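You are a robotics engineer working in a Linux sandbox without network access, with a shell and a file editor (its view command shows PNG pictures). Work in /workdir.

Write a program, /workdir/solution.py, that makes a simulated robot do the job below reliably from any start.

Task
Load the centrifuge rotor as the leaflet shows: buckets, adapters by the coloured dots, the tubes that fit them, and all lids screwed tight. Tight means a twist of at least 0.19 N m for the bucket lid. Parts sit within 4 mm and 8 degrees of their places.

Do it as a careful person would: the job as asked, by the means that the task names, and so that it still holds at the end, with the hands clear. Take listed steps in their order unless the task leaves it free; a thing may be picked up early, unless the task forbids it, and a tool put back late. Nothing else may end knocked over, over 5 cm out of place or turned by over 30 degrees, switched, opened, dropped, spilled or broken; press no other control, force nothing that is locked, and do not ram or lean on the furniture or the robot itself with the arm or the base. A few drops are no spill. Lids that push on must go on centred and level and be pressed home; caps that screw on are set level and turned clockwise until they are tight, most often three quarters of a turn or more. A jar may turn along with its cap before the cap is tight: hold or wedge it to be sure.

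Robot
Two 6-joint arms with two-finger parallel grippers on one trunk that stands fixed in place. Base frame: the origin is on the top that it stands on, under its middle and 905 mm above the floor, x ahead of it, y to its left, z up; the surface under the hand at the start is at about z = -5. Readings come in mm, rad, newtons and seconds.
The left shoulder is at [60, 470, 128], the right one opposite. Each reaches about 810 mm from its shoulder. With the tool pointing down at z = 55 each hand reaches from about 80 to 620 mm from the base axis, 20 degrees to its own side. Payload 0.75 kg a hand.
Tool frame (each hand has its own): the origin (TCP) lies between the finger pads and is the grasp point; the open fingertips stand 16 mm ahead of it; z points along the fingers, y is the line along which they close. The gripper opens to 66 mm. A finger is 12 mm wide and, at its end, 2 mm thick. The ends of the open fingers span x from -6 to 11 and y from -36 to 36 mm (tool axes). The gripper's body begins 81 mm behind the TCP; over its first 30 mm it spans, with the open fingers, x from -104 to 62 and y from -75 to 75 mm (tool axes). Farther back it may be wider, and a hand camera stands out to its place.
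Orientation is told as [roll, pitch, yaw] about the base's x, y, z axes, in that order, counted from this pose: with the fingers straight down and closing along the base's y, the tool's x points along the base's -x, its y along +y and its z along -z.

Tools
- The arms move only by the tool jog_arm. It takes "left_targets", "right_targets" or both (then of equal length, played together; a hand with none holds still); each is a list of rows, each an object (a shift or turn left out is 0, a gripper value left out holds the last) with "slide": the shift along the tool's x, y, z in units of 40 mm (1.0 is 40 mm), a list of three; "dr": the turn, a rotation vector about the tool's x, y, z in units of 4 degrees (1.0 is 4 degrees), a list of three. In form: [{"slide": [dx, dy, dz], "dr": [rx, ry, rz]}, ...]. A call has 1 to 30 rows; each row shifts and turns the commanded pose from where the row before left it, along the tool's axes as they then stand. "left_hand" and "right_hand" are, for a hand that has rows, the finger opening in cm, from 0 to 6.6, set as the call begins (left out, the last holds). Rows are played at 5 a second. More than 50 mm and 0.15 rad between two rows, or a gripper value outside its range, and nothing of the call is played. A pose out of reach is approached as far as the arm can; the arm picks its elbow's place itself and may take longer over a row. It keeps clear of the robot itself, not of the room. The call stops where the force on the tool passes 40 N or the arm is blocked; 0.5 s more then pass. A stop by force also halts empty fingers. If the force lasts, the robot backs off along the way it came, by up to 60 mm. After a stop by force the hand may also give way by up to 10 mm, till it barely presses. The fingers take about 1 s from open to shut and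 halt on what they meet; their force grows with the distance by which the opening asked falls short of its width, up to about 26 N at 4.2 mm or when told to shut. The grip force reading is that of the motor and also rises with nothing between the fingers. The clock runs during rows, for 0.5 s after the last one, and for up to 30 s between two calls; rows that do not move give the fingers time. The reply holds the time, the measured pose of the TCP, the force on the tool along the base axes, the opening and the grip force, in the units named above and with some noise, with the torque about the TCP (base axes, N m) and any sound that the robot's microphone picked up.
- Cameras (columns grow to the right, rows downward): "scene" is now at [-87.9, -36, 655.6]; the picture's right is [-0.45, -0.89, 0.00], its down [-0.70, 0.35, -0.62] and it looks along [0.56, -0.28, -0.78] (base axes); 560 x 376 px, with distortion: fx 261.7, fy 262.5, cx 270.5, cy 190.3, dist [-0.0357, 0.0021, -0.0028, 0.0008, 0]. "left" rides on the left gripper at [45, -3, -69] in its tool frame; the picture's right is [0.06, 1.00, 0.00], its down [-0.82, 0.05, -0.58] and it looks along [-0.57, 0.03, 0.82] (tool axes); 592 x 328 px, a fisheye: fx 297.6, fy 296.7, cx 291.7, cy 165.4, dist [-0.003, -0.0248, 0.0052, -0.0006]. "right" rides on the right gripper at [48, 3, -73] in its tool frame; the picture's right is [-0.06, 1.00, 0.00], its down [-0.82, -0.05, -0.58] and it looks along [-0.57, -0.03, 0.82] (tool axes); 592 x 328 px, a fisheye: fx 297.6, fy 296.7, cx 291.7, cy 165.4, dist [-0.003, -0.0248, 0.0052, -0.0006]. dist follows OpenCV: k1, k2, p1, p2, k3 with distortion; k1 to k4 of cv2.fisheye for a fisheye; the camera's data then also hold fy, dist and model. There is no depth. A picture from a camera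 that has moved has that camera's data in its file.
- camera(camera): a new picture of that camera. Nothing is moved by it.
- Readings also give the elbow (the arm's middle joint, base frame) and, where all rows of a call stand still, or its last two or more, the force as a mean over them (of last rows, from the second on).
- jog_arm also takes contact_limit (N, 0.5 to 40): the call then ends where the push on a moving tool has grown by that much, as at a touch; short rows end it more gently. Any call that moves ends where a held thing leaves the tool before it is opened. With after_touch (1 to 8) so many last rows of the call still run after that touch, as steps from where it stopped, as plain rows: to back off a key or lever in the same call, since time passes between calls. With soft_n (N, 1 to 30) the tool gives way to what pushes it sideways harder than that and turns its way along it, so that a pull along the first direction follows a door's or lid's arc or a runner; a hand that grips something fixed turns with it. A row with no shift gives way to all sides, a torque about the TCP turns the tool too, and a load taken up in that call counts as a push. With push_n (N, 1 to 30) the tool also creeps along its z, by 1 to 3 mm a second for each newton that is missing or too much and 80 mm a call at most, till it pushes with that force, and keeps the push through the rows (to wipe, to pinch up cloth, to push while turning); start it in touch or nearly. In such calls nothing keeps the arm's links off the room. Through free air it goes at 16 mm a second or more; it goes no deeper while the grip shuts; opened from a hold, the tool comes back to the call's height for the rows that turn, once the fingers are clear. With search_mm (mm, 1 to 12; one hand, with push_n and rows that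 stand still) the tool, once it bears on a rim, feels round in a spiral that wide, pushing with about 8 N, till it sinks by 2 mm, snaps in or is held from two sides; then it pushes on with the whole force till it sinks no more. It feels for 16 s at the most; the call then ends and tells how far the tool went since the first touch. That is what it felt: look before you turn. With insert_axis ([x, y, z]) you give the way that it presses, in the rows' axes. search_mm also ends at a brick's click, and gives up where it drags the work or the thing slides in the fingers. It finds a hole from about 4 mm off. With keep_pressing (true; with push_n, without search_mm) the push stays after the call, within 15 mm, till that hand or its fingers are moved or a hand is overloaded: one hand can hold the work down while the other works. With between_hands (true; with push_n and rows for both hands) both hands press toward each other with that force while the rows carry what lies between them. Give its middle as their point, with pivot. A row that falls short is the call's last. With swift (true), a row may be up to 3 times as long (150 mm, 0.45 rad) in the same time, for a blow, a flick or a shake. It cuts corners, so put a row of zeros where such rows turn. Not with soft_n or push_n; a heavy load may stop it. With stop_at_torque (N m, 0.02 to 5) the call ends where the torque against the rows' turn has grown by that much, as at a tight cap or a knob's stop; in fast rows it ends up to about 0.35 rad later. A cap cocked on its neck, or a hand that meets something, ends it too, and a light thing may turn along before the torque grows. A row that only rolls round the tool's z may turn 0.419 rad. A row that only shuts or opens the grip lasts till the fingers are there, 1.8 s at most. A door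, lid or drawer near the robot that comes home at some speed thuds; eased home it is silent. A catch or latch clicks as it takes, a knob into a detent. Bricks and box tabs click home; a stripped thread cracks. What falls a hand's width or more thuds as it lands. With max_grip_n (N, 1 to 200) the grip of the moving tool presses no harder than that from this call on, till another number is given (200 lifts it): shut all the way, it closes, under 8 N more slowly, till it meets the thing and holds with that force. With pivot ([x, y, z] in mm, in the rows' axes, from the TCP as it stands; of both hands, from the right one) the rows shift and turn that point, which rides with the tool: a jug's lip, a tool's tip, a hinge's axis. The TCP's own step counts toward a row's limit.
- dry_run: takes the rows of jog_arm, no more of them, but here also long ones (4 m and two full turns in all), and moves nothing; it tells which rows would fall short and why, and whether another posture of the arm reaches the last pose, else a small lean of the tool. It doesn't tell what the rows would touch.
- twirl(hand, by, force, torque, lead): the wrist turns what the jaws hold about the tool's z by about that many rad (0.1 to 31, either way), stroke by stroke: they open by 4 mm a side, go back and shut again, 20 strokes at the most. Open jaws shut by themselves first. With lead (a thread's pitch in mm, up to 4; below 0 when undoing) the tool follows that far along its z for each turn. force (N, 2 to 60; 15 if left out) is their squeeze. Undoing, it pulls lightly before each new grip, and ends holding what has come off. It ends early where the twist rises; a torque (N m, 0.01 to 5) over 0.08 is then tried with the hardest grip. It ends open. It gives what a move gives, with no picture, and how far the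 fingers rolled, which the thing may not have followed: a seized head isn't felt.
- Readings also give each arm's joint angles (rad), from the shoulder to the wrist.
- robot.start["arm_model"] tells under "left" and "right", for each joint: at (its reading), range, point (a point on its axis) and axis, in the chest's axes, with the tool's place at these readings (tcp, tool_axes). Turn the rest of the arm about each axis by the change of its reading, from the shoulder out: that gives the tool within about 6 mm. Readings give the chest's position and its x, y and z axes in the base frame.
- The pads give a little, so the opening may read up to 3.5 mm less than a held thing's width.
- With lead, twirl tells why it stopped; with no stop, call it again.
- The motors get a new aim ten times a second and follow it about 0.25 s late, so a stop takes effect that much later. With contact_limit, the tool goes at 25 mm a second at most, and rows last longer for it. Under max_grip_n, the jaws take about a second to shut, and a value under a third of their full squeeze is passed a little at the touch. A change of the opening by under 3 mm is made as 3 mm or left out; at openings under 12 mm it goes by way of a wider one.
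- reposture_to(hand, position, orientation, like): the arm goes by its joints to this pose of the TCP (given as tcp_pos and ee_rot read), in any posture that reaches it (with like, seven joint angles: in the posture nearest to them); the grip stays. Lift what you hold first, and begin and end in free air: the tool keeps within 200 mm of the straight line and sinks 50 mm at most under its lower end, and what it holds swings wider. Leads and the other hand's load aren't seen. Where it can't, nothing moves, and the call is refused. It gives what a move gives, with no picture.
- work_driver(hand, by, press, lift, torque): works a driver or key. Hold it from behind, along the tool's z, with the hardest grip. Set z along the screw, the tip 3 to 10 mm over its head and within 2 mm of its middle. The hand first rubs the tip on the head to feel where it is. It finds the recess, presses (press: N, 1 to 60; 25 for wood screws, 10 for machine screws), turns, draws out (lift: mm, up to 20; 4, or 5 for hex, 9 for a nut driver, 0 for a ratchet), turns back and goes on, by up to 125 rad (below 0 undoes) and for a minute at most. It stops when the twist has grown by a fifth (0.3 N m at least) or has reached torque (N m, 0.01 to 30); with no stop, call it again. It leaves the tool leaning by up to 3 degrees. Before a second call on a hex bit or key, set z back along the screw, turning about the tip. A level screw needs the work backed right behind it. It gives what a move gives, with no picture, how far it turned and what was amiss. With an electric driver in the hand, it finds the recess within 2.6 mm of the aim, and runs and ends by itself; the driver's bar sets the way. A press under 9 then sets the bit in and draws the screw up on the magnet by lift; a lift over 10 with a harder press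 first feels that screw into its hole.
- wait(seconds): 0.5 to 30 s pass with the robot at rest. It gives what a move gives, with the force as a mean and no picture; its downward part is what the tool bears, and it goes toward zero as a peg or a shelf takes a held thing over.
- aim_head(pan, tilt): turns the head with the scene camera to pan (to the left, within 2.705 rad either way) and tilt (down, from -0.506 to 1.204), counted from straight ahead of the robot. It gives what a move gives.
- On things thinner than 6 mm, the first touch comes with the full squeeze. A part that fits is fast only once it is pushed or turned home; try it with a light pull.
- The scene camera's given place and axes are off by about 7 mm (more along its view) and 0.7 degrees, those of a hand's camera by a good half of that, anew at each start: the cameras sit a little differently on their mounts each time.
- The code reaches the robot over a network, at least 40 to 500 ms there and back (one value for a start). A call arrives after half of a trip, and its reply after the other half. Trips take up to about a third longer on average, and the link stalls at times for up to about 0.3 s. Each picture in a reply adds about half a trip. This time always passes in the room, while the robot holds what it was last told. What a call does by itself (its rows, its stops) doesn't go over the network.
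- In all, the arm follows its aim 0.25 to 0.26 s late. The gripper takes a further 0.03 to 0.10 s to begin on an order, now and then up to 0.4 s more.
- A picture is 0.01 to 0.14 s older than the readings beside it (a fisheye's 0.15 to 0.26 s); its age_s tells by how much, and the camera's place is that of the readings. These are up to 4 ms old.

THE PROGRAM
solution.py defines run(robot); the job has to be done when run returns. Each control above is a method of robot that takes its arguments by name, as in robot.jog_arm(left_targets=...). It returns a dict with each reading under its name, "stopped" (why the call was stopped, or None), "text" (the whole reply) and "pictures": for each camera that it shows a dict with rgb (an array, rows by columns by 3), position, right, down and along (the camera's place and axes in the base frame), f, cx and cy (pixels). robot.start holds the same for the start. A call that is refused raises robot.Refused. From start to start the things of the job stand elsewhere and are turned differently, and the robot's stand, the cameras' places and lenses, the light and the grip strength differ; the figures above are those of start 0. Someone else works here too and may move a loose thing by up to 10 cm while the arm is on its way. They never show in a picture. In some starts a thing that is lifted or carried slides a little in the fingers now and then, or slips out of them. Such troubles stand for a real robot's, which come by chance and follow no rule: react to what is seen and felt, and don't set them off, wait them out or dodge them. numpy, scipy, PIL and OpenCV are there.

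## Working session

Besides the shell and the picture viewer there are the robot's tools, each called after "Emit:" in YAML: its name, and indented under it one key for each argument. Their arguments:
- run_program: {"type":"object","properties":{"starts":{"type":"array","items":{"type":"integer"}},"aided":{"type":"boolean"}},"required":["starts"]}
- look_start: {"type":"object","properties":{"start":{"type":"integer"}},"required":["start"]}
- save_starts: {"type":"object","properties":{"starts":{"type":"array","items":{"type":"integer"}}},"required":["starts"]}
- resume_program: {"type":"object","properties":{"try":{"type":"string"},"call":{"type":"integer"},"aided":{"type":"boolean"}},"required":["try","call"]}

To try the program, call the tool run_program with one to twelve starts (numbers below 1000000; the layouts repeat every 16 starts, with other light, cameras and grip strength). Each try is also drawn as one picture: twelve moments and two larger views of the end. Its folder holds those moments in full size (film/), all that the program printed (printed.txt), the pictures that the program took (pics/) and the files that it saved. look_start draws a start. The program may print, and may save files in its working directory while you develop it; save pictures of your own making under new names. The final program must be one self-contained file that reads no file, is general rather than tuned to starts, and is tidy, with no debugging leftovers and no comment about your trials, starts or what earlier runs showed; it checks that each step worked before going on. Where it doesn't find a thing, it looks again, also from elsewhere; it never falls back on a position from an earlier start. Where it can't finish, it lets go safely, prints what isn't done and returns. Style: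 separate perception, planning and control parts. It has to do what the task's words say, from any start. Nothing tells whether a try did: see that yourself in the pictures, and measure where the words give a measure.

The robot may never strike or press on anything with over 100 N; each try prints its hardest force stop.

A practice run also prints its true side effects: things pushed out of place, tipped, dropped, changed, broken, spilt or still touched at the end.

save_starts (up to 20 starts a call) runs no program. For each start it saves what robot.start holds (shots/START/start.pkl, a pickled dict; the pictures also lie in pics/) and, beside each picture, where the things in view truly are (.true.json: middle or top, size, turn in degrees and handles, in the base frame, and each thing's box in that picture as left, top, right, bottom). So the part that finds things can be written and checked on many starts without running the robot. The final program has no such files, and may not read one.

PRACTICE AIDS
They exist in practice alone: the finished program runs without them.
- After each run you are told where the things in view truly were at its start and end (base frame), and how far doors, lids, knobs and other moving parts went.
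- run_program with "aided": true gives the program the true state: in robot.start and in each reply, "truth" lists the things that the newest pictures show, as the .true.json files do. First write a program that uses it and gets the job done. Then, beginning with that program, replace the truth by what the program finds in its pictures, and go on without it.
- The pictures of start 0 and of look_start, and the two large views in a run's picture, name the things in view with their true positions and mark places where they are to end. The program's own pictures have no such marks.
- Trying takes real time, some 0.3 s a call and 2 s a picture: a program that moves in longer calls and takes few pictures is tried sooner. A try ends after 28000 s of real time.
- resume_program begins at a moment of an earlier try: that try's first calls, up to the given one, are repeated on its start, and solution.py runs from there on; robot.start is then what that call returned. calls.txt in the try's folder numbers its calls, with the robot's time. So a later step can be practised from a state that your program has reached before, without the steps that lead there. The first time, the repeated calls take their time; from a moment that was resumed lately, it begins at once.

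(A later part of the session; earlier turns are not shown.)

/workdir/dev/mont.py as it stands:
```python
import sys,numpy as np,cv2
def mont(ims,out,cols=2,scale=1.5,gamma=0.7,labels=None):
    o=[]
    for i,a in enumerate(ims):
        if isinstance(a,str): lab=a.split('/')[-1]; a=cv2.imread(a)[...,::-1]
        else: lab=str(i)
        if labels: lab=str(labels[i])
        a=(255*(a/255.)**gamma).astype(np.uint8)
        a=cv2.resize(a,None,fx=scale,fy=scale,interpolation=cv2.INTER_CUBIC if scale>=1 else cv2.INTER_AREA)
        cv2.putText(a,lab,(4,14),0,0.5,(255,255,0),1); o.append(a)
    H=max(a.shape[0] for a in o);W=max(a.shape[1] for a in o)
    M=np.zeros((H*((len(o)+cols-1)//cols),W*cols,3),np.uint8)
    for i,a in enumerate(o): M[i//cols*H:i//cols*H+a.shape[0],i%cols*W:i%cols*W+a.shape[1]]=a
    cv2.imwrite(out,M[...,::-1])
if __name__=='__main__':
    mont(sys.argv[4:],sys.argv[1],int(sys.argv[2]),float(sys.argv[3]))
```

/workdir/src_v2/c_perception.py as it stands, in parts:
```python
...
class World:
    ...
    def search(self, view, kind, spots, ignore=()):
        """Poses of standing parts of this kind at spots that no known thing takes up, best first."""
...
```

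```bash
cd /workdir && cat mk.py && cat dev/harness.py 2>/dev/null; ls dev; cat dev/mockall.sh; cat dev/ed.py; cat dev/tr.sh
```

```text
"""mk.py final | dev [state.pkl] [extra.py]"""
import sys,glob,base64,zlib
src=''.join(open(f).read() for f in sorted(glob.glob('/workdir/src/[a-z]_*.py')))
if sys.argv[1]=='dev':
    st=[a for a in sys.argv[2:] if a.endswith('.pkl')]
    src+='\n_STATE=%r\n'%(base64.b64encode(zlib.compress(open(st[0],'rb').read())) if st else None)+open('/workdir/dev/harness.py').read()+''.join(open(a).read() for a in sys.argv[2:] if a.endswith('.py'))
compile(src,'solution.py','exec');open('/workdir/solution.py','w').write(src);print(len(src.split('\n')),'lines')


# ---------------- development harness (not part of the final program)
import pickle as _pk, sys as _sys, types as _ty, time as _tm, base64 as _b64, zlib as _zl, os as _os, functools as _ft, traceback as _tb
np.set_printoptions(precision=1,suppress=True,linewidth=220)
_m=_ty.ModuleType('sol');_sys.modules['sol']=_m
for _k,_v in list(globals().items()):
    if isinstance(_v,type) and _v.__module__==Shape.__module__ and _k!='Shape': _v.__module__='sol';setattr(_m,_k,_v)
Shape.__module__='sol';_m.Shape=Shape
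_NAME={'bucket':'rotor bucket','lid':'bucket lid','blue adapter':'tube adapter','yellow adapter':'tube adapter','wide tube':'wide culture tube','slim tube':'slim culture tube'}
class _D: calls=0;depth=0;L=None;nv=0;truth={};log=[];t0=_tm.time()
_LOG=open('trace.txt','w',buffering=1)
def _p(*a):
    print('%4d'%_D.calls,'  '*_D.depth,*a,file=_LOG)
    if a[0] in('SOUND','SETBACK'): print(_D.calls,*[str(x)[:60] for x in a[1:]])
def _true(t):
    T=[x for x in _D.L.link.readings.get('truth',[]) if x['name']==_NAME.get(t.kind)]
    if not T: return ''
    x=min(T,key=lambda x:norm(t.middle-x['centre']))
    return 'est-true %s tilt %.1f/%s yaw %.0f'%(t.middle-x['centre'],np.degrees(slant(t.pose)),x['tilt'],(np.degrees(bearing(t.pose[:,0]))-x['yaw']+90)%180-90 if t.kind=='bucket' else x['yaw'])
_call=Link.call
def _c(self,name,**k):
    r=_call(self,name,**k);_D.calls+=1
    _D.log.append((_D.calls,name,k,{a:b for a,b in r.items() if a!='pictures'}))
    if r.get('stopped'): _p('STOPPED',r['stopped'][11:18],r['stopped'].split(':')[1][:50] if ':' in r['stopped'] else r['stopped'])
    if 'left the tool' in str(r.get('stopped')) and 'truth' in r and _D.L.active.load:
        t=_D.L.active.load;_p('SOUND','DROP',t.kind,'from',t.middle,'hand x',_D.L.active.tool[:2,0])
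    for l in r['text'].split('\n'):
        if 'sound' in l or 'heard' in l: _p('SOUND',l)
    return r
Link.call=_c
Link.__getstate__=lambda s:dict(readings={k:v for k,v in s.readings.items() if k!='pictures'})
_vi=View.__init__
def _v(self,picture,rig,reading,opening=None): _vi(self,picture,rig,reading,opening);self.args=(picture,rig,reading,opening)
View.__init__=_v
_ob=World.observe
def _o(self,view,sought=()):
    _D.nv+=1;_os.makedirs('obs',exist_ok=True);_pk.dump((self,view.args,list(sought),_D.L.link.readings.get('truth')),open('obs/%03d.pkl'%_D.nv,'wb'))
    b={t:t.pose for t in sought};m=_ob(self,view,sought)
    _p('obs %d'%_D.nv,' '.join('%s%s %.2f'%(t.kind[:2],'*'*(t in sought),x) for t,x in m.items()),'sag',view.rig.values[18:21])
    for t in sought: d=offset(t.pose,b[t]);_p('   ',t.kind,'moved',d[:3],np.degrees(d[3:]),'at',t.pose[:3,3],_true(t))
    return m
World.observe=_o
_rc=World.reconsider
def _r(self,view,things,motions):
    b=things[-1].pose;r=_rc(self,view,things,motions)
    if r: d=offset(things[-1].pose,b);_p('NOTE','reconsidered',things[-1].kind,d[:3],np.degrees(d[3:]))
    return r
World.reconsider=_r
_at=Arm.attempt
def _a(self,poses,**k):
    r=_at(self,poses,**k);e=offset(self.tool,poses[-1]);_D.log.append((_D.calls,'ctl',self.side,[self.rig.joints(p) for p in poses],self.joints,self.drag))
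    _p('go',self.side[0],len(poses),self.tool[:3,3],'err',e[:3],np.degrees(e[3:]),'q6 %.0f'%np.degrees(self.joints[5]),'F',self.reading('wrist_force'),'Tz %.2f w %.1f'%(self.twist,self.opening),*(('foot %.1f'%self.load.pose[2,3],_true(self.load)) if self.load else ()));return r
Arm.attempt=_a
def _trace(name):
    f=getattr(Loader,name)
    def g(self,*a,**k):
        _D.L=self;mv=[x for x in a if isinstance(x,Move)]
        if name=='advance':
            _os.makedirs('state',exist_ok=True);_pk.dump((self,_D.calls),open('state/%04d.pkl'%_D.calls,'wb'))
        _p('>',name,*(['%s %s tilt %.0f cost %.2f slot %s'%(m.side,m.part.kind,np.degrees(m.tilt),m.cost,m.slot.quarter if m.slot else m.spot[:2,3]) for m in mv] if name=='take' else []),*([x.kind for x in a if isinstance(x,Thing)]),*(['t=%.0f wall %.0f'%(self.link.readings['time'],_tm.time()-_D.t0)] if name=='advance' else []));_D.depth+=1
        try:
            r=f(self,*a,**k)
            if name=='screw': _p('turned %.0f'%np.degrees(a[1].turned),a[1].tight)
            if name=='inspect_slot':
                for t in a[1].parts: _p('slot',t.kind,(inverse(a[1].frame)@t.pose)[:3,3],_true(t))
            return r
        except (Setback,Unfinished) as e:
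            if not hasattr(e,'told'): e.told=1;_p('SETBACK',e)
            raise
        finally: _D.depth-=1
    setattr(Loader,name,g)
for _n in 'prepare survey calibrate advance take insert set_down screw tighten line_up inspect_slot recover find_again final_check'.split():
    if hasattr(Loader,_n): _trace(_n)
_run=run
def run(robot):
    if _STATE:
        def init(self,robot):
            L,_D.calls=_pk.loads(_zl.decompress(_b64.b64decode(_STATE)));self.__dict__.update(L.__dict__);self.link.robot=robot;_D.L=self
        Loader.__init__=init;Loader.prepare=lambda s:None
    try: _run(robot)
    except Exception: print(_tb.format_exc())
    finally: _pk.dump(_D.log,open('log.pkl','wb'));print('calls',_D.calls,'wall',round(_tm.time()-_D.t0))
base0.py
ctl0.py
e1.py
e2.py
e3.py
e4.py
e5.py
ed.py
fitfing.py
fitgeo.py
fitgeo2.py
fr1.py
fr2.py
fr3.py
fr4.py
fr5.py
fr6.py
harness.py
kin0.py
kinfit.py
kinfit2.py
lagdata.py
lib.py
mk0.py
mock.py
mockall.sh
mont.py
prof1.py
ringfit.py
show.py
slot.py
t_filter.py
t_hand.py
t_pins.py
t_pins2.py
t_plan.py
t_survey.py
t_thresh.py
tr.sh
v0.py
v1.py
x_fric.py
x_fric2.py
#!/bin/bash
cd /workdir; export OMP_NUM_THREADS=1 OPENBLAS_NUM_THREADS=1
echo ${@:-0 1 2 3 4 5 6 7 8 10 11 12 13 14 15} | tr ' ' '\n' | xargs -P2 -I{} sh -c 'python3 dev/mock.py {} 2>&1 | grep -v "STOPPED torque" > /tmp/m{}.txt; (tail -6 /tmp/m{}.txt | grep -v "^calls"; grep "> take" /tmp/mock{}/trace.txt | sed -E "s/.*take (.)[a-z]+ (..)[a-z ]+ tilt (-?[0-9]+) cost [0-9.]+ slot (.).*/\1:\2\3>\4/" | tr "\n" " "; echo) > /tmp/mm{}.txt; cat /tmp/mm{}.txt'
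def sub(f,a,b,n=1):
    f={'a':'a_geometry','b':'b_parts','c':'c_perception','d':'d_planning','e':'e_control','f':'f_job'}.get(f,f);f=f if '/' in f else f'/workdir/src/{f}.py'
    s=open(f).read();assert s.count(a)>=1,(f,a);assert n!=1 or s.count(a)==1,('many',f,a);open(f,'w').write(s.replace(a,b))
def cut(f,a,b,new):
    """replace from the start of a up to (not including) b"""
    f={'a':'a_geometry','b':'b_parts','c':'c_perception','d':'d_planning','e':'e_control','f':'f_job'}.get(f,f);f=f if '/' in f else f'/workdir/src/{f}.py'
    s=open(f).read();i=s.index(a);j=s.index(b,i+1) if b else len(s);open(f,'w').write(s[:i]+new+s[j:])
#!/bin/bash
# tr.sh RUN FROM TO : compact trace
awk -v a=$2 -v b=$3 '$1>=a && $1<=b' /workdir/runs/$1/trace.txt | sed -E 's/ +/ /g; s/\[ /[/g; s/ \]/]/g; s/ sag \[.*//; s/est-true/e-t/; s/ q6 -?[0-9]+//' | sed -E '/obs [0-9]/ s/ (bu|li|bl|ye|wi|sl) [0-9.]+//g' | cut -c1-200
```

```bash
cd /workdir && cat dev/mock.py; ls runs | tail -40; cat dev/lib.py; cat dev/show.py
```

```text
"""mock.py START... : kinematic stand-in for the robot, with perfect perception; runs solution.py (dev build)"""
import sys,os,pickle,json,glob,time
import numpy as np
def one(start,events):
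    d=f'/tmp/mock{start}';os.makedirs(d,exist_ok=True);os.chdir(d)
    import types;M=types.ModuleType('solm');sys.modules['solm']=M;G=M.__dict__
    exec(compile(open('/workdir/solution.py').read(),'solution.py','exec'),G);globals().update({k:v for k,v in G.items() if not k.startswith('__')})
    st=pickle.load(open(f'/workdir/shots/{start}/start.pkl','rb'));rng=np.random.default_rng(start)
    cache=f'/tmp/mock{start}/truth.pkl'
    if not os.path.exists(cache):
        T=json.load(open(glob.glob(f'/workdir/shots/{start}/pics/*scene*.true.json')[0]));T=T if isinstance(T,list) else T['things']
        b=[t for t in T if t['name']=='rotor bucket'];yaw=np.radians(b[0]['yaw']);yaw=(yaw+np.pi/4)%(np.pi/2)-np.pi/4
        LAY=[('bucket',0,170),('bucket',90,170),('bucket',0,270),('bucket',90,270),('lid',-90,170),('lid',-90,265),('lid',-45,360),('lid',45,360),('blue adapter',-61,-165),('yellow adapter',29,-165),('blue adapter',29,-245),('yellow adapter',-61,-245),('wide tube',-93,-335),('slim tube',-31,-335),('slim tube',31,-335),('wide tube',93,-335)]
        P=np.array([t['centre'][:2] for t in T if t['name'] in('rotor bucket','bucket lid','tube adapter')]);L=np.array([(rot_z(yaw)@[u,v,0])[:2] for _,u,v in LAY])
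        c=min((P[0]-l for l in L),key=lambda c:norm(P[:,None]-(L+c)).min(1).sum())
        pickle.dump([('rotor',make_pose(rot_z(yaw+np.pi/4),(*c,0)))]+[(k,make_pose(rot_z(yaw),(*(c+l),4*k.endswith('tube')))) for (k,_,_),l in zip(LAY,L)],open(cache,'wb'))
    class B: pass
    bodies=[]
    for k,p in pickle.load(open(cache,'rb')): b=B();b.kind,b.pose,b.turn=k,p,0;bodies.append(b)
    rotor=bodies[0]
    def floor(b,pose):
        if slant(pose)>0.5: return -1e9
        z=4*b.kind.endswith('tube')
        if norm(pose[:2,3]-rotor.pose[:2,3])<90: z={'bucket':12,'lid':85.5-3*b.turn/2/np.pi}.get(b.kind,16 if 'adapter' in b.kind else 22)
        return z
    class R:
        class Refused(Exception): pass
        def __init__(s):
            s.start=st;s.r={k:v for k,v in st.items() if k not in('pictures','truth')};s.q={};s.C={};s.held={};s.t=0;s.n=0
            for h in SHOULDERS:
                s.q[h]=backward(shift(*-SHOULDERS[h])@make_pose(Rotation.from_euler('xyz',st[h+'_ee_rot']).as_matrix()@DOWN,st[h+'_tcp_pos']));s.C[h]=forward(command_for(s.q[h],0));s.held[h]=None
        def tool(s,h): return shift(*SHOULDERS[h])@forward(s.q[h])
        def reply(s,stopped=None):
            s.n+=1
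            if s.n in events: events[s.n](s,bodies)
            for h in SHOULDERS:
                T=s.tool(h);s.r[h+'_tcp_pos']=T[:3,3].round(1);s.r[h+'_ee_rot']=Rotation.from_matrix(T[:3,:3]@DOWN).as_euler('xyz').round(3)
            s.r.update(time=s.t,stopped=stopped,text='');return dict(s.r)
        def camera(s,camera): s.n+=1;return dict(pictures={camera:st['pictures'][camera]},text='',stopped=None)
        def aim_head(s,pan,tilt): return s.reply()
        def wait(s,seconds): return s.reply()
        def jog_arm(s,**k):
            h='left' if 'left_targets' in k else 'right';rows=k[h+'_targets'];assert 1<=len(rows)<=30;json.dumps(k);s.t+=.7+.2*len(rows);stop=None
            if h+'_hand' in k:
                w=k[h+'_hand']*10;assert 0<=w<=66.01;b=s.held[h] and s.held[h][0]
                if b and w>HANDLING[b.kind].width:
                    s.held[h]=None
                    if slant(b.pose)<.5: b.pose=make_pose(rot_z(bearing(b.pose[:,0])),(*b.pose[:2,3],floor(b,b.pose)))
                elif not b:
                    for b in bodies[1:]:
                        p=apply(inverse(b.pose)@s.tool(h),[2,0,9])
                        if w<HANDLING[b.kind].width and norm(p[:2])<9 and 0<p[2]<SHAPES[b.kind].height and (not s.held[h] or HANDLING[b.kind].width>HANDLING[s.held[h][0].kind].width): s.held[h]=(b,inverse(s.tool(h))@b.pose)
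                s.r[h+'_grip_width']=HANDLING[s.held[h][0].kind].width if s.held[h] else w
            tq=0
            for r in rows:
                step=np.r_[np.array(r.get('slide',[0,0,0]))*40,np.radians(np.array(r.get('dr',[0,0,0]))*4)]
                if norm(step[:3])>50 or norm(step[3:])>.15: raise s.Refused('row too long')
                s.C[h]=s.C[h]@nudged(np.eye(4),step);sag,band=joint_give(s.q[h]);c=backward(s.C[h])+sag
                s.q[h]=np.clip(s.q[h],c-band*1.05,c+band*1.05)
                if s.held[h]:
                    b,rel=s.held[h];p=s.tool(h)@rel
                    if b.kind=='lid' and floor(b,p)>50 and p[2,3]<floor(b,p)+1.5: b.turn=min(b.turn-offset(p,b.pose)[5],9.45)
                    if p[2,3]<floor(b,p): s.q[h]=backward(shift(z=floor(b,p)-p[2,3])@forward(s.q[h]));p=s.tool(h)@rel
                    b.pose=p;tq0=s.r[h+'_wrist_torque'][2];tq=max(b.turn-8.85,0)*.8+.04
                    if tq-tq0>k.get('stop_at_torque',9): stop='torque';s.C[h]=forward(s.q[h]);break
            s.r[h+'_wrist_torque']=[0,0,tq];return s.reply(stop)
    robot=R()
    def vinit(self,picture,rig,reading,opening=None): self.rig,self.reading=rig,reading
    def observe(self,view,sought=()):
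        out={}
        for t in self.things:
            b=min((b for b in bodies if b.kind==t.kind),key=lambda b:norm(b.pose[:3,3]-t.pose[:3,3]));ok=norm(b.pose[:3,3]-t.pose[:3,3])<20 and slant(b.pose,t.pose)<.4
            out[t]=.9 if ok else .05
            if ok: t.pose=b.pose if t.kind in('rotor',) or (t.kind=='bucket' and t.pose[:3,0]@b.pose[:3,0]>0) else b.pose@spin(np.pi if t.kind=='bucket' else bearing((inverse(b.pose)@t.pose)[:,0]))
        return out
    def search(self,view,kind,spots,ignore=(),**k): return [b.pose for b in bodies if b.kind==kind and not any(t.kind==kind and t not in ignore and not t.lost and norm(t.pose[:3,3]-b.pose[:3,3])<15 for t in self.things)]
    View.__init__=vinit;World.observe=observe;World.search=search;View.blank=World.aim_pins=World.reconsider=lambda *a:None
    class NP: dump=staticmethod(lambda *a:None)
    G['_pk']=NP
    t0=time.time();G['run'](robot)
    print('start',start,'robot s %.0f'%robot.t,'cpu %.0f'%(time.time()-t0),'in rotor',sum(norm(b.pose[:2,3]-rotor.pose[:2,3])<90 for b in bodies[1:]),'turns',[round(float(b.turn),2) for b in bodies if b.kind=='lid'])
if __name__=='__main__':
    for s in sys.argv[1:]: one(int(s),{})
002_start1
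003_start0
004_start0
004_start6
004_start8
005_start0
006_start0
007_start0
008_start0
008_start3
008_start5
008_start6
009_start0
010_start0
011_start0
012_start0
012_start3
012_start5
012_start6
013_start0
013_start3
013_start5
013_start6
015_start0
015_start1
015_start13
015_start3
015_start4
015_start7
016_start0
016_start1
016_start10
016_start11
016_start13
016_start2
016_start4
016_start5
016_start6
016_start8
import glob,pickle,sys,time,json
for _f in sorted(glob.glob('/workdir/src/[a-z]_*.py')): exec(compile(open(_f).read(),_f,'exec'))
sys.path.insert(0,'/workdir/dev')
from mont import mont
np.set_printoptions(precision=2,suppress=True,linewidth=220)
def given(p):
    u,_,v=np.linalg.svd(np.array([p['right'],p['down'],p['along']]).T);return make_pose(u@v,p['position'])
def readtool(r,h): return make_pose(Rotation.from_euler('xyz',r[h+'_ee_rot']).as_matrix()@DOWN,r[h+'_tcp_pos'])
def overlay(view,world,scale=1.6,gamma=.7):
    a=cv2.resize((255*(np.clip(view.image,0,255)/255.)**gamma).astype(np.uint8),None,fx=scale,fy=scale,interpolation=cv2.INTER_CUBIC)
    s=world._in_camera(view,np.zeros(len(world.covariance)))
    for t,o in world._outlines(view,s,world.things).items():
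        for p in o.pixels: cv2.circle(a,tuple(np.round(((p+.5)*scale-.5)*16).astype(int).tolist()),10,(255,0,0),-1,cv2.LINE_AA,4)
    return a
def truth_of(s):
    T=json.load(open(glob.glob(f'/workdir/shots/{s}/pics/*scene*.true.json')[0]));return T if isinstance(T,list) else T.get('things',T)
NAME={'bucket':'rotor bucket','lid':'bucket lid','blue adapter':'tube adapter','yellow adapter':'tube adapter','wide tube':'wide culture tube','slim tube':'slim culture tube'}
def survey0(w,v):
    out=''
    for kind,n in WANTED.items():
        spots=grid(np.arange(180,500,8),np.arange(-480,480,8)) if kind=='rotor' else w.things[0].pose[:2,3]+grid(np.arange(-200,200,4),np.arange(-440,440,4))
        P=w.search(v,kind,spots);out+=' %s %d'%(kind[:4],len(P))
        for p in P[:n]: t=w.add(kind,p);w.loosen_standing(t,20)
    return out
import types as _ty
_m=_ty.ModuleType('sol');_m.__dict__.update({k:v for k,v in globals().items() if isinstance(v,type)});sys.modules['sol']=_m
def load_obs(run,n):
    w,args,sought,truth=pickle.load(open(f'/workdir/runs/{run}/obs/%03d.pkl'%n,'rb'))
    for t in w.things:
        t.shape=SHAPES[t.kind];t.is_tube=t.kind.endswith('tube')
        if not hasattr(t,'sunk'): t.sunk=0 if t.held else HANDLING[t.kind].mouth if t.seated else 36*t.is_tube
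    return w,View(*args),sought,truth
def plain(view,scale=1.6,gamma=.7): return cv2.resize((255*(np.clip(view.image,0,255)/255.)**gamma).astype(np.uint8),None,fx=scale,fy=scale,interpolation=cv2.INTER_CUBIC)
def save(a,name='/tmp/o.png'): cv2.imwrite(name,a[...,::-1])
def hits(view,world,things,scale=3,gamma=.7):
    a=plain(view,scale,gamma);s=world._in_camera(view,np.zeros(len(world.covariance)))
    for t,o in world._outlines(view,s,things).items():
        d,w=view.nearest_edges(o,2)
        for p,dd,ww in zip(o.pixels,d,w):
            k=ww*(abs(dd)<1.3);cv2.circle(a,tuple(np.round(((p+.5)*scale-.5)*16).astype(int).tolist()),22,(int(255*(1-k)),int(255*k),int(255*(ww<.5))),-1,cv2.LINE_AA,4)
    return a
"""show.py RUN:N ... [crop=x0,y0,x1,y1] [s=scale] : picture and fitted overlay"""
exec(open('/workdir/dev/lib.py').read())
o=dict(a.split('=') for a in sys.argv[1:] if '=' in a);s=float(o.get('s',1.3));rows=[]
for a in sys.argv[1:]:
    if '=' in a: continue
    r,n=a.split(':');w,v,sought,T=load_obs(r,int(n))
    if 'pre' not in o: m=w.observe(v,sought);print(a,{t.kind:round(float(x),2) for t,x in m.items() if t in sought})
    A,B=plain(v,s),overlay(v,w,s)
    if 'crop' in o: x0,y0,x1,y1=[int(int(x)*s) for x in o['crop'].split(',')];A,B=A[y0:y1,x0:x1],B[y0:y1,x0:x1]
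    rows.append(B if 'one' in o else np.hstack([A,B]))
k=int(o.get('cols',1));rows+=[0*rows[0]]*(-len(rows)%k)
save(np.vstack([np.hstack(rows[i:i+k]) for i in range(0,len(rows),k)]))
```

```bash
cd /workdir && for r in 016_start5 016_start10; do echo == $r; cat runs/$r/printed.txt; tail -32 runs/$r/trace.txt | sed -E 's/ +/ /g' | cut -c1-220; done
```

```text
== 016_start5
64 the fingers do not get round the bucket
501 the lid does not pass over the tube
501 holding
Not done: holding
calls 501 wall 1117
 483 go r 2 [ 287.5 -100.9 133.3] err [0.1 0.5 1.7] [ 0.1 -0. -0.1] q6 -4 F [0.7 1.5 9.2] Tz 0.01 w 20.2 foot 21.9 est-true [1.7 1.6 3.2] tilt 0.1/1 yaw -36
 485 go r 6 [ 286.8 -101.2 179. ] err [-0.6 -0.4 0.7] [ 0.1 -0.1 0. ] q6 -3 F [ 0.7 0.8 -6.7] Tz -0.01 w 44.2
 485 > inspect_slot
 486 obs 161 ro 0.99 ye 0.86 ye 0.95 wi 0.94 sl* 0.80 sl 0.97 bu 0.21 li 0.76 sag [ 0. 0.1 -0.1]
 486 slim tube moved [-0. -0.2 0. ] [ 0.2 -0. 0. ] at [ 286.6 -103.2 21.8] est-true [1.5 1.6 3. ] tilt 0.2/0 yaw -36
 486 slot bucket [ 0.3 1.5 11.6] est-true [2. 0.9 2.7] tilt 0.6/0 yaw -1
 486 slot yellow adapter [ 2. 0.8 15.7] est-true [1.4 1.7 2.8] tilt 0.2/0 yaw -68
 486 slot slim tube [ 1.6 0.8 21.7] est-true [1.5 1.6 3. ] tilt 0.2/0 yaw -36
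 486 > advance t=981 wall 1085
 487 obs 162 ro 0.88 bl 0.02 ye 0.88 wi 0.66 sl 0.57 bu 0.05 bu 0.22 li 0.77 li 0.69 li 0.76 li 0.79 sag []
 487 > take right lid tilt 15 cost 1.11 slot 1
 488 go r 15 [223.3 98.8 105.5] err [-1.6 1. -0.1] [-0. -0.3 -0.3] q6 2 F [0.7 3.3 4.6] Tz -0.01 w 65.9
 489 obs 163 li 0.67 li* 0.51 li 0.79 li 0.82 sag [-0.1 0.4 -0. ]
 489 lid moved [-0.4 -0.7 0. ] [ 0. 0. -0.1] at [228.7 113. -0.4] est-true [1.7 2. 2.2] tilt 0.1/0 yaw -86
 490 go r 3 [225.8 102.1 83.4] err [-0.1 -0.2 -1.9] [-0.1 0. 0.2] q6 1 F [0.4 1.5 3.4] Tz 0.01 w 65.9
 491 obs 164 li 0.53 li* 0.62 li 0.69 li 0.76 sag [-0.2 0.3 -0.1]
 491 lid moved [-0.3 -0.2 0. ] [ 0. -0. -0.] at [228.4 112.9 -0.3] est-true [1.4 1.9 2.3] tilt 0.1/0 yaw -86
 492 go r 7 [229.6 112.2 54.6] err [1.8 1.6 2.1] [-0. 0.2 -0.1] q6 1 F [ -5.2 -18.5 -0.9] Tz 0.01 w 65.9
 493 go r 1 [229.5 112.3 54.1] err [1.7 1.6 1.6] [ 0.7 -0.3 -0. ] q6 1 F [ 6.2 22.6 -0.5] Tz -0.04 w 65.9
 494 go r 1 [225.8 112. 52.6] err [-2. 1.4 0.1] [ 0.2 -0.3 0. ] q6 1 F [-1.1 -7.6 2.2] Tz 0.03 w 65.9
 495 go r 1 [227.4 109.5 51.9] err [-0.5 -1.2 -0.6] [-0.4 0.1 0. ] q6 1 F [ -3.6 -15.3 -3.2] Tz 0.00 w 65.9
 497 go r 4 [227.5 108.3 78. ] err [ 0.3 -1. 0.8] [0. 0. 0.1] q6 1 F [ 0. 2.2 -7.2] Tz 0.04 w 55.9 foot 25.4 est-true [0.5 1.9 3. ] tilt 0.1/0 yaw -86
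 498 obs 165 li 0.71 li* 0.67 li 0.70 li 0.72 sag [ 0. -0. -0.1]
 498 lid moved [ 0.4 -0.3 0.1] [ 0.1 -0.3 0.1] at [228.8 111.6 25.5] est-true [0.7 1.6 3.1] tilt 0.3/0 yaw -86
 498 > insert
 499 go r 14 [377.3 -3.4 203.7] err [ 0.7 -0.1 -2.5] [ 0.1 -0.1 -0. ] q6 -39 F [-12.8 -15.8 -8.3] Tz -0.03 w 55.9 foot 151.2 est-true [0.9 1.3 2.8] tilt 0.2/0 yaw -66
 500 obs 166 bl 0.73 wi 0.89 li* 0.58 li 0.95 li 1.00 sag [-0.3 -0.1 0.2]
 500 lid moved [-0.5 -0. 0.4] [-0.1 0. -0. ] at [376.5 0.3 151.5] est-true [0.4 1.3 3.1] tilt 0.1/0 yaw -66
 501 go r 5 [378. -3.2 187.8] err [1.3 0.1 4.7] [ 0.5 -0.2 0.3] q6 -40 F [12. 17.4 3.7] Tz -0.03 w 55.9 foot 135.4 est-true [0.6 1.7 3. ] tilt 0.5/0 yaw -66
 501 SETBACK the lid does not pass over the tube
 501 > recover
 501 SETBACK holding
== 016_start10
402 the lid does not pass over the tube
402 holding
Not done: holding
calls 402 wall 778
 384 go r 6 [213.9 -10.6 143. ] err [-0.3 -0.8 1.4] [-0.1 0. -0.1] q6 6 F [2.9 2.9 5.4] Tz 0.02 w 20.2 foot 31.5 est-true [-0.6 -3.2 -1.3] tilt 0.1/0 yaw -94
 385 go r 3 [214. -10.1 133.9] err [-0.1 -0.4 1.8] [-0.1 0.1 -0.2] q6 6 F [1.3 3.4 4.5] Tz 0.00 w 20.2 foot 22.4 est-true [-0.4 -3.8 -1.4] tilt 0.1/0 yaw -94
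 387 go r 6 [213.6 -10.8 182.5] err [-0.5 -0.8 6.8] [ 0.4 -0.2 -0.1] q6 6 F [-0.4 -1.4 -7.8] Tz -0.05 w 44.2
 387 > inspect_slot
 388 obs 122 ro 0.98 bl 0.59 bl 0.39 ye 0.60 wi 0.90 sl* 0.78 bu 0.74 bu 0.49 bu 0.47 li 0.44 li 0.75 li 0.80 sag [ 0.2 0.3 -0. ]
 388 slim tube moved [-0. -0.3 0.1] [ 0.1 -0.1 -0. ] at [213.7 -11.6 22.2] est-true [-0.3 -2.7 -0.6] tilt 0.1/0 yaw -94
 388 slot bucket [ 0.5 1.4 11.7] est-true [-0.5 -4.6 -0.9] tilt 0.6/0 yaw -0
 388 slot yellow adapter [ 0.4 1. 15.8] est-true [-0.3 -2.9 -0.8] tilt 0.2/0 yaw -95
 388 slot slim tube [ 0.1 0.6 21.8] est-true [-0.3 -2.7 -0.6] tilt 0.1/0 yaw -94
 388 > advance t=640 wall 747
 389 obs 123 ro 0.94 bl 0.00 wi 0.81 bu 0.05 bu 0.11 li 0.83 li 0.80 li 0.74 li 0.82 sag []
 390 go r 22 [ 240.8 -412.7 295.9] err [-0.7 1.2 0.9] [-0.3 0. 0.1] q6 0 F [8.3 3.8 7.9] Tz -0.04 w 44.2
 391 go r 11 [ 206.3 -593. 294.3] err [ 0.9 -0.6 -0.7] [0.3 0. 0.3] q6 -3 F [-4.7 6.8 -7.5] Tz -0.04 w 44.2
 391 > take left lid tilt 10 cost 0.51 slot 0
 392 go l 19 [213.1 314.6 105.9] err [-1. 1. -1.] [-0.1 0.1 0.5] q6 -3 F [1.5 0.6 8.1] Tz 0.02 w 66.0
 393 obs 124 ro 0.89 bu 0.13 li* 0.74 li 0.75 li 0.71 sag [-0.2 0.2 0.1]
 393 lid moved [0.2 0.2 0. ] [ 0. -0. -0.] at [222.2 306. -0.3] est-true [ 0.2 -2. -1.7] tilt 0.0/0 yaw -99
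 394 go l 3 [217.5 310.1 86.1] err [ 0.6 -1.2 -0.1] [-0.1 -0.1 -0.1] q6 -3 F [ 0.3 -1.1 7.1] Tz -0.04 w 66.0
 395 obs 125 ro 0.87 li* 0.76 li 0.71 li 0.77 sag [-0. 0.3 0. ]
 395 lid moved [ 0.1 -0. 0. ] [-0. 0. -0.] at [222.3 306. -0.3] est-true [ 0.3 -2. -1.7] tilt 0.0/0 yaw -99
 396 go l 7 [222.1 307.4 51.2] err [ 0.9 0.3 -1.5] [-0. -0.1 -0.1] q6 -2 F [0.7 0.8 7. ] Tz -0.02 w 66.0
 398 go l 4 [222.3 308.6 74.2] err [ 0.5 1.4 -1.8] [0.5 0.3 0. ] q6 -2 F [ 0.1 -2.6 -10.7] Tz -0.05 w 55.0 foot 22.8 est-true [ 1. -1.1 -1.6] tilt 0.6/1 yaw -99
 399 obs 126 ro 0.87 li* 0.74 li 0.82 li 0.89 sag [-0.1 0. -0.2]
 399 lid moved [ 0. -0.1 0.1] [-0.2 0.1 -0. ] at [222.9 308. 23. ] est-true [ 1.1 -1.1 -1.4] tilt 0.5/1 yaw -99
 399 > insert
 400 go l 21 [304. -26.3 205.3] err [-2.2 0.5 0.6] [ 0. -0.1 -0. ] q6 -28 F [-11. 26.3 -12.1] Tz 0.01 w 55.0 foot 154.4 est-true [ 0.1 -2.7 -1. ] tilt 0.1/0 yaw -94
 401 obs 127 sl 0.96 li* 0.55 sag [0. 0. 0.]
 401 lid moved [ 0.1 -0. 0.3] [-0.3 0.1 0.1] at [305.2 -26.7 154.8] est-true [ 0.2 -2.6 -0.6] tilt 0.3/0 yaw -94
 402 go l 5 [307.5 -27.5 186.8] err [ 1.4 -0.4 5.3] [-0.7 -0.2 0.2] q6 -28 F [ 2.9 -5.7 -3.2] Tz 0.08 w 55.0 foot 136.1 est-true [-0.3 -1.9 -1.3] tilt 0.7/0 yaw -93
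 402 SETBACK the lid does not pass over the tube
 402 > recover
 402 SETBACK holding
```

```bash
cd /workdir && for r in runs/016_start*; do grep -B5 "SETBACK the fingers do not" $r/trace.txt | grep -E "go |SETBACK" | sed -E 's/ +/ /g; s/\[ /[/g; s/ \]/]/g' | cut -c1-130 | sed "s/^/${r#runs/016_start} /"; done
```

```text
13  440 go r 6 [292. 35.3 46.4] err [0.2 -2.2 -6.4] [-0.6 -0. 0.1] q6 7 F [3.1 6.7 4.6] Tz 0.02 w 65.9
13  441 go r 2 [291.3 37.4 55.9] err [-0.5 -0.1 3.1] [0.2 -0.1 -0.2] q6 8 F [0.1 1.8 -7.] Tz -0.01 w 65.9
13  442 go r 1 [291.9 38.5 55.] err [0.1 1. 2.2] [0.3 0. -0.2] q6 8 F [-6.3 -13. 1.7] Tz -0.01 w 65.9
13  443 go r 1 [292.3 38.3 55.] err [0.5 0.8 2.2] [0.2 -0.1 0.1] q6 7 F [1.4 1.8 3.9] Tz -0.09 w 65.9
13  443 SETBACK the fingers do not get round the lid
5  61 go r 6 [316.1 118.5 77.2] err [-0.9 0.6 2.2] [0.3 -0.3 -0.1] q6 23 F [-7.2 -21.1 -1.2] Tz -0.02 w 65.9
5  62 go r 1 [317.5 118.4 76.9] err [0.5 0.5 1.8] [0.2 0.2 -0.] q6 23 F [-7.9 -21.5 -1.7] Tz -0.00 w 65.9
5  63 go r 1 [316.9 118.7 77.] err [-0.1 0.8 1.9] [0.2 0.2 -0.] q6 23 F [2.2 5.4 2.4] Tz -0.02 w 65.9
5  64 go r 1 [318.1 116.4 71.5] err [1. -1.5 -3.5] [-0.3 -0.4 -0.1] q6 23 F [3.5 9.6 2.6] Tz -0.02 w 65.9
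5  64 SETBACK the fingers do not get round the bucket
6  167 go l 4 [222.7 -111.1 89.6] err [0.2 1. -3.5] [0.4 0.2 0.1] q6 3 F [-1.6 5.9 3.1] Tz 0.00 w 62.0
6  168 go l 1 [223.5 -113.1 96.1] err [1. -1. 3.] [-0.5 -0.3 0.1] q6 3 F [5.6 -17.5 -1.9] Tz -0.00 w 62.0
6  169 go l 1 [221. -112.3 90.7] err [-1.4 -0.2 -2.4] [0.5 0.3 0.] q6 3 F [-5.5 18.9 -1.9] Tz -0.06 w 62.0
6  170 go l 1 [221.9 -112.6 91.1] err [-0.5 -0.5 -2.] [0.2 -0.1 -0.] q6 3 F [3.8 -14.8 -3.7] Tz 0.07 w 62.0
6  170 SETBACK the fingers do not get round the blue adapter
6  275 go l 3 [195.3 -54.7 95.6] err [0.7 -0.4 2.6] [0. 0.1 0.2] q6 1 F [4.9 -20.8 2.4] Tz -0.06 w 62.0
6  276 go l 1 [193.5 -54.4 90.7] err [-1. -0.2 -2.2] [0.1 0.1 0.1] q6 1 F [5.4 -20.3 2.6] Tz -0.04 w 62.0
6  277 go l 1 [194.7 -54.5 90.8] err [0.2 -0.3 -2.1] [-0. 0. 0.2] q6 1 F [1.4 -8.9 -3.6] Tz 0.04 w 62.0
6  278 go l 1 [194.4 -54.6 90.8] err [-0.1 -0.4 -2.1] [-0. 0.2 -0.2] q6 2 F [2.8 -14.2 -2.4] Tz 0.02 w 62.0
6  278 SETBACK the fingers do not get round the yellow adapter
6  286 go l 4 [194.1 -53.3 89.9] err [-0.4 0.9 -3.1] [0.6 0.1 0.2] q6 1 F [0.2 -3.2 5.7] Tz 0.07 w 62.0
6  287 go l 1 [193.9 -53.4 89.] err [-0.6 0.8 -3.9] [0.2 -0. -0.1] q6 2 F [1.5 -8. -5.1] Tz 0.01 w 62.0
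6  288 go l 1 [194.2 -54.2 90.4] err [-0.3 0. -2.5] [0.1 -0.1 -0.1] q6 2 F [-0.4 2.6 -7.] Tz 0.03 w 62.0
6  289 go l 1 [194. -55.4 96.1] err [-0.4 -1.2 3.1] [-0.2 0.2 -0.1] q6 2 F [-1.8 1.2 -7.7] Tz 0.03 w 62.0
6  289 SETBACK the fingers do not get round the yellow adapter
8  59 go r 7 [312.9 103.5 77.] err [1.6 3.8 3.] [0.8 -0.3 -0.2] q6 -155 F [-10.3 -24.4 -3.5] Tz 0.02 w 65.9
8  60 go r 2 [312.1 101.1 79.] err [0.8 1.4 5.] [0.7 -0.2 -0.1] q6 -156 F [10.9 25.8 1.4] Tz -0.03 w 65.9
8  61 go r 2 [310.5 97.1 71.7] err [-0.8 -2.5 -2.2] [-0.5 0.2 -0.2] q6 -155 F [2.9 7.2 5.4] Tz -0.03 w 65.9
8  62 go r 1 [311.6 98.9 70.6] err [0.2 -0.7 -3.4] [-0.2 -0. 0.1] q6 -156 F [-6.8 -18.2 -1.2] Tz -0.09 w 65.9
8  62 SETBACK the fingers do not get round the bucket
8  472 go r 3 [367.9 -15. 160.2] err [-0.4 -0.7 -2.5] [-0.3 0.4 0.1] q6 -154 F [2.4 2.8 4.7] Tz -0.02 w 65.9
8  473 go r 5 [367.8 -13.8 147.2] err [-0. 1.1 9.5] [0.7 -0.6 0.1] q6 -154 F [13.1 17.4 4.8] Tz 0.06 w 65.9
8  473 SETBACK the fingers do not get round the lid
```

```bash
cd /workdir && cat > dev/slides.py <<'E'
import sys,re,glob
for r in sys.argv[1:]:
    L=open(r+'/trace.txt').read().split('\n');ctx='';out=[]
    for l in L:
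        m=re.search(r'> (\w+)',l)
        if m: ctx=m.group(1)
        m=re.search(r'^ *(\d+) +([a-z ]+) moved \[(.*?)\] \[(.*?)\] at \[(.*?)\]',l)
        if m and ctx in('line_up','insert','set_down','take'):
            d=[float(x) for x in m.group(3).split()];a=[float(x) for x in m.group(4).split()];z=float(m.group(5).split()[2])
            if z>12 and (abs(d[2])>1.8 or max(map(abs,a[:2]))>3): out.append('%s %s %s dz %.1f tilt %.0f'%(m.group(1),ctx[:4],m.group(2).strip()[:6],d[2],max(map(abs,a[:2]))))
        if 'reconsidered' in l or 'left the tool' in l or 'DROP' in l: out.append(re.sub(' +',' ',l)[:70])
    print(r[5:],'; '.join(out))
E
python3 dev/slides.py runs/016_* runs/015_*
```

```text
016_start0  94 NOTE reconsidered bucket [-0.3 0.6 -0.4] [0.6 0.3 0.2]
016_start1  67 NOTE reconsidered bucket [ 0.1 -0.3 -0.4] [-0.2 -0.1 -0.5];  71 NOTE reconsidered bucket [ 0.1 -0.2 2.2] [ 0.2 -0.2 1.1]; 153 take bucket dz 2.2 tilt 1; 192 line bucket dz 2.1 tilt 0;  280 STOPPED row 5 ( the held thing left the tool; the commanded pose ;  280 SOUND DROP blue adapter from [ 386.6 -433.3 45.1] hand x [-1. 0.];  280 SETBACK the right arm stopped: stopped in row 5 (right hand): the;  566 NOTE reconsidered lid [0.8 0.1 1.3] [-2.5 0.2 0. ]
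016_start10  107 NOTE reconsidered bucket [-0.3 -0.1 2.2] [-0.5 0.2 -1. ];  128 NOTE reconsidered bucket [-0.8 -0.6 2.4] [-1. 0.4 -1.1];  131 NOTE reconsidered bucket [-0.1 0.2 -2. ] [0.5 0.1 0.5]
016_start11  90 NOTE reconsidered bucket [-0.3 0.1 1.8] [ 0.2 -0.2 0.8];  93 NOTE reconsidered bucket [-0.1 -0.1 -1.9] [-0.4 0.1 -0.1]; 145 line bucket dz 2.0 tilt 0
016_start13 139 line bucket dz 2.0 tilt 0
016_start2  127 NOTE reconsidered bucket [ 0.3 -0.1 -2. ] [-0.3 -0.2 2.6];  167 NOTE reconsidered bucket [-0.1 -0.3 2.1] [-0.1 -0.2 -2.8]
016_start4  321 NOTE reconsidered wide tube [ 1.4 -0.1 -13. ] [ 0.2 -0.2 0. ]; 392 take lid dz 2.6 tilt 1;  425 NOTE reconsidered lid [-0.9 1.3 1.3] [-2.3 -0.3 -0. ]
016_start5 167 take bucket dz 1.9 tilt 0;  206 NOTE reconsidered bucket [ 0.1 0.2 -0.6] [-0.1 0. 0.9];  228 NOTE reconsidered bucket [ 0.6 6.7 -1.7] [ 5.5 -0.6 0.1]; 249 take bucket dz 1.9 tilt 0;  252 NOTE reconsidered bucket [-0.1 0.1 -1.5] [0.3 0.1 0.4]
016_start6 106 line bucket dz 1.9 tilt 0;  444 NOTE reconsidered lid [ 0.8 -0.2 -0.1] [1. 1.5 0. ]
016_start8  92 NOTE reconsidered bucket [ 0.1 0.3 -1.6] [ 0.4 -0.2 -0. ];  227 NOTE reconsidered bucket [-0.1 1.7 -5.8] [1.7 0.1 0.8];  552 NOTE reconsidered lid [0.7 1.4 1.4] [-2.2 0.8 0. ];  705 NOTE reconsidered lid [0.2 0.8 1.4] [-1.7 -2.3 -0. ]
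015_start0 78 take bucket dz 1.9 tilt 0;  81 NOTE reconsidered bucket [ 0.2 -0.1 -1.8] [-0.3 -0.1 0.5]
015_start1 94 line bucket dz 1.9 tilt 0;  378 NOTE reconsidered lid [ 1. -1.1 0.9] [ 0.1 -1. -0. ]
015_start13 
015_start3  322 NOTE reconsidered lid [-0.3 0.2 1.4] [-1.6 1.1 0. ]
015_start4  40 NOTE reconsidered bucket [-0.2 -0.4 2.5] [ 0.1 0.1 -0.6]
015_start7  399 NOTE reconsidered lid [ 0.4 1. -0.5] [-0.7 3.1 -0.1]
```

```bash
cd /workdir && ls runs/016_start1 runs/016_start1/film; dev/tr.sh 016_start1 272 296 | cut -c1-150
```

```text
runs/016_start1:
calls.txt
film
film.png
log.pkl
obs
pics
printed.txt
solution.py
state
trace.txt

runs/016_start1/film:
00_0s.png
01_78s.png
02_174s.png
03_295s.png
04_435s.png
05_557s.png
06_725s.png
07_887s.png
08_1057s.png
09_1160s.png
10_1263s.png
11_1399s.png
 272 obs 106 ro 0.95 bl* 0.97
 272 blue adapter moved [0.3 -0. -0.] [-0.4 -0.1 -0.] at [267.8 -151.2 16.5] e-t [3.8 1.1 6.5] tilt 0.5/0 yaw -58
 272 slot bucket [1.8 -0.4 12.3] e-t [2.7 2. 6.5] tilt 1.1/0 yaw -1
 272 slot blue adapter [-0.1 -1.2 16.2] e-t [3.8 1.1 6.5] tilt 0.5/0 yaw -58
 272 > advance t=556 wall 594
 273 obs 107 ro 0.94
 273 > take right blue adapter tilt 0 cost 0.00 slot 0
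 274 go r 16 [387.8 -431.4 143.5] err [-1.2 0.6 -4.5] [0.4 0.3 -0.3] F [-5.8 0. -0.3] Tz 0.03 w 61.9
 275 obs 108 ro 0.95 bl* 1.00
 275 blue adapter moved [-0.4 -0.1 0.] [-0. -0. -0.] at [386.6 -431.9 0.1] e-t [4.6 1.1 6.1] tilt 0.1/0 yaw -82
 276 go r 4 [390.3 -431.3 118.1] err [1.7 0.7 2.1] [0.3 -0.5 0.1] F [1.7 -0.6 5.9] Tz -0.07 w 61.9
 277 obs 109 ro 0.93 bl* 1.00
 277 blue adapter moved [-0. 0. 0.] [-0. -0. -0.] at [386.6 -431.8 0.1] e-t [4.6 1.1 6.1] tilt 0.1/0 yaw -82
 278 go r 5 [388.7 -432.4 92.9] err [0.2 -0.5 -0.1] [-0. -0.3 0.] F [3.1 0.5 6.4] Tz -0.03 w 61.9
 280 STOPPED row 5 ( the held thing left the tool; the commanded pose 
 280 SOUND DROP blue adapter from [386.6 -433.3 45.1] hand x [-1. 0.]
 280 go r 4 [387.9 -433.9 116.2] err [-1.1 -0.6 -1.1] [-0.1 0.1 -0.] F [1.2 1.1 2.4] Tz -0.05 w 0.0 foot 24.0 e-t [3.4 1. 30.] tilt 0.1/0 yaw -80
 280 SETBACK the right arm stopped: stopped in row 5 (right hand): the held thing left the tool; the commanded pose is now the measured one
 280 > recover
 282 go r 6 [387.5 -433.9 166.1] err [-0.3 -0.3 4.9] [0.1 -0.5 -0.1] F [0.7 -0.2 -8.4] Tz -0.02 w 0.0
 282 > advance t=575 wall 611
 283 obs 110 ro 0.86
 283 > find_again blue adapter
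 284 go r 12 [241.3 -415.2 294.7] err [-0.2 -1.4 -0.3] [0.1 -0.5 -0.1] F [9.8 1.7 6.7] Tz -0.04 w 0.0
 285 go r 11 [204.7 -592.9 296.1] err [-0.6 -0.5 1.1] [0.1 0.2 -0.] F [-5.3 6.3 -8.5] Tz -0.05 w 0.0
 286 obs 111 ro 0.85
 286 > take right blue adapter tilt 0 cost 0.00 slot 0
 287 go r 16 [391.4 -432.7 149.8] err [1.2 2.6 1.8] [0.1 -0.5 0.2] F [1.6 0.1 6.4] Tz -0.01 w 62.1
 288 obs 112 ro 0.93 bl* 1.00
 288 blue adapter moved [-1.8 1.4 0.] [-0. 0. 0.] at [386.4 -433.9 0.] e-t [4.4 1.1 6.] tilt 0.0/0 yaw -80
 289 go r 5 [390.7 -435. 117.3] err [2.3 -1.1 1.3] [0.1 -0.5 -0.2] F [3.4 1.3 6.9] Tz -0.05 w 62.1
 290 obs 113 ro 0.92 bl* 1.00
 290 blue adapter moved [-0.1 0.1 0.] [0. -0. 0.] at [386.3 -433.8 0.] e-t [4.3 1.2 6.] tilt 0.0/0 yaw -80
 291 go r 5 [386.6 -432.6 91.5] err [-1.7 1.2 -1.5] [-0.1 0.3 0.3] F [1.7 -1.1 5.8] Tz -0.01 w 62.1
 292 go r 1 [388. -433.4 92.3] err [-0.3 0.4 -0.7] [-0.1 0.1 0.1] F [-10.1 -1.2 -3.6] Tz 0.01 w 62.1
 294 go r 4 [385.8 -434.2 115.] err [-2.4 -0.8 -2.6] [-0. 0.5 -0.1] F [-1. -0.2 -9.6] Tz -0.01 w 41.7 foot 22.5 e-t [4.5 0.8 5.5] tilt 0.5/1 yaw -80
 295 obs 114 ro 0.94 bl* 0.99
 295 blue adapter moved [0. -0.3 0.4] [-0.2 -0.1 0.] at [383.1 -434.5 22.9] e-t [4.4 0.7 5.9] tilt 0.5/1 yaw -80
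 295 > insert
 296 go r 13 [378.3 -232.3 206.] err [0. -0.5 1.] [-0.1 0.1 -0.1] F [-12. -8.4 -8.2] Tz -0.02 w 41.7 foot 113.8 e-t [3.7 1.2 5.8] tilt 0.1/0 yaw -42
 296 > line_up
```

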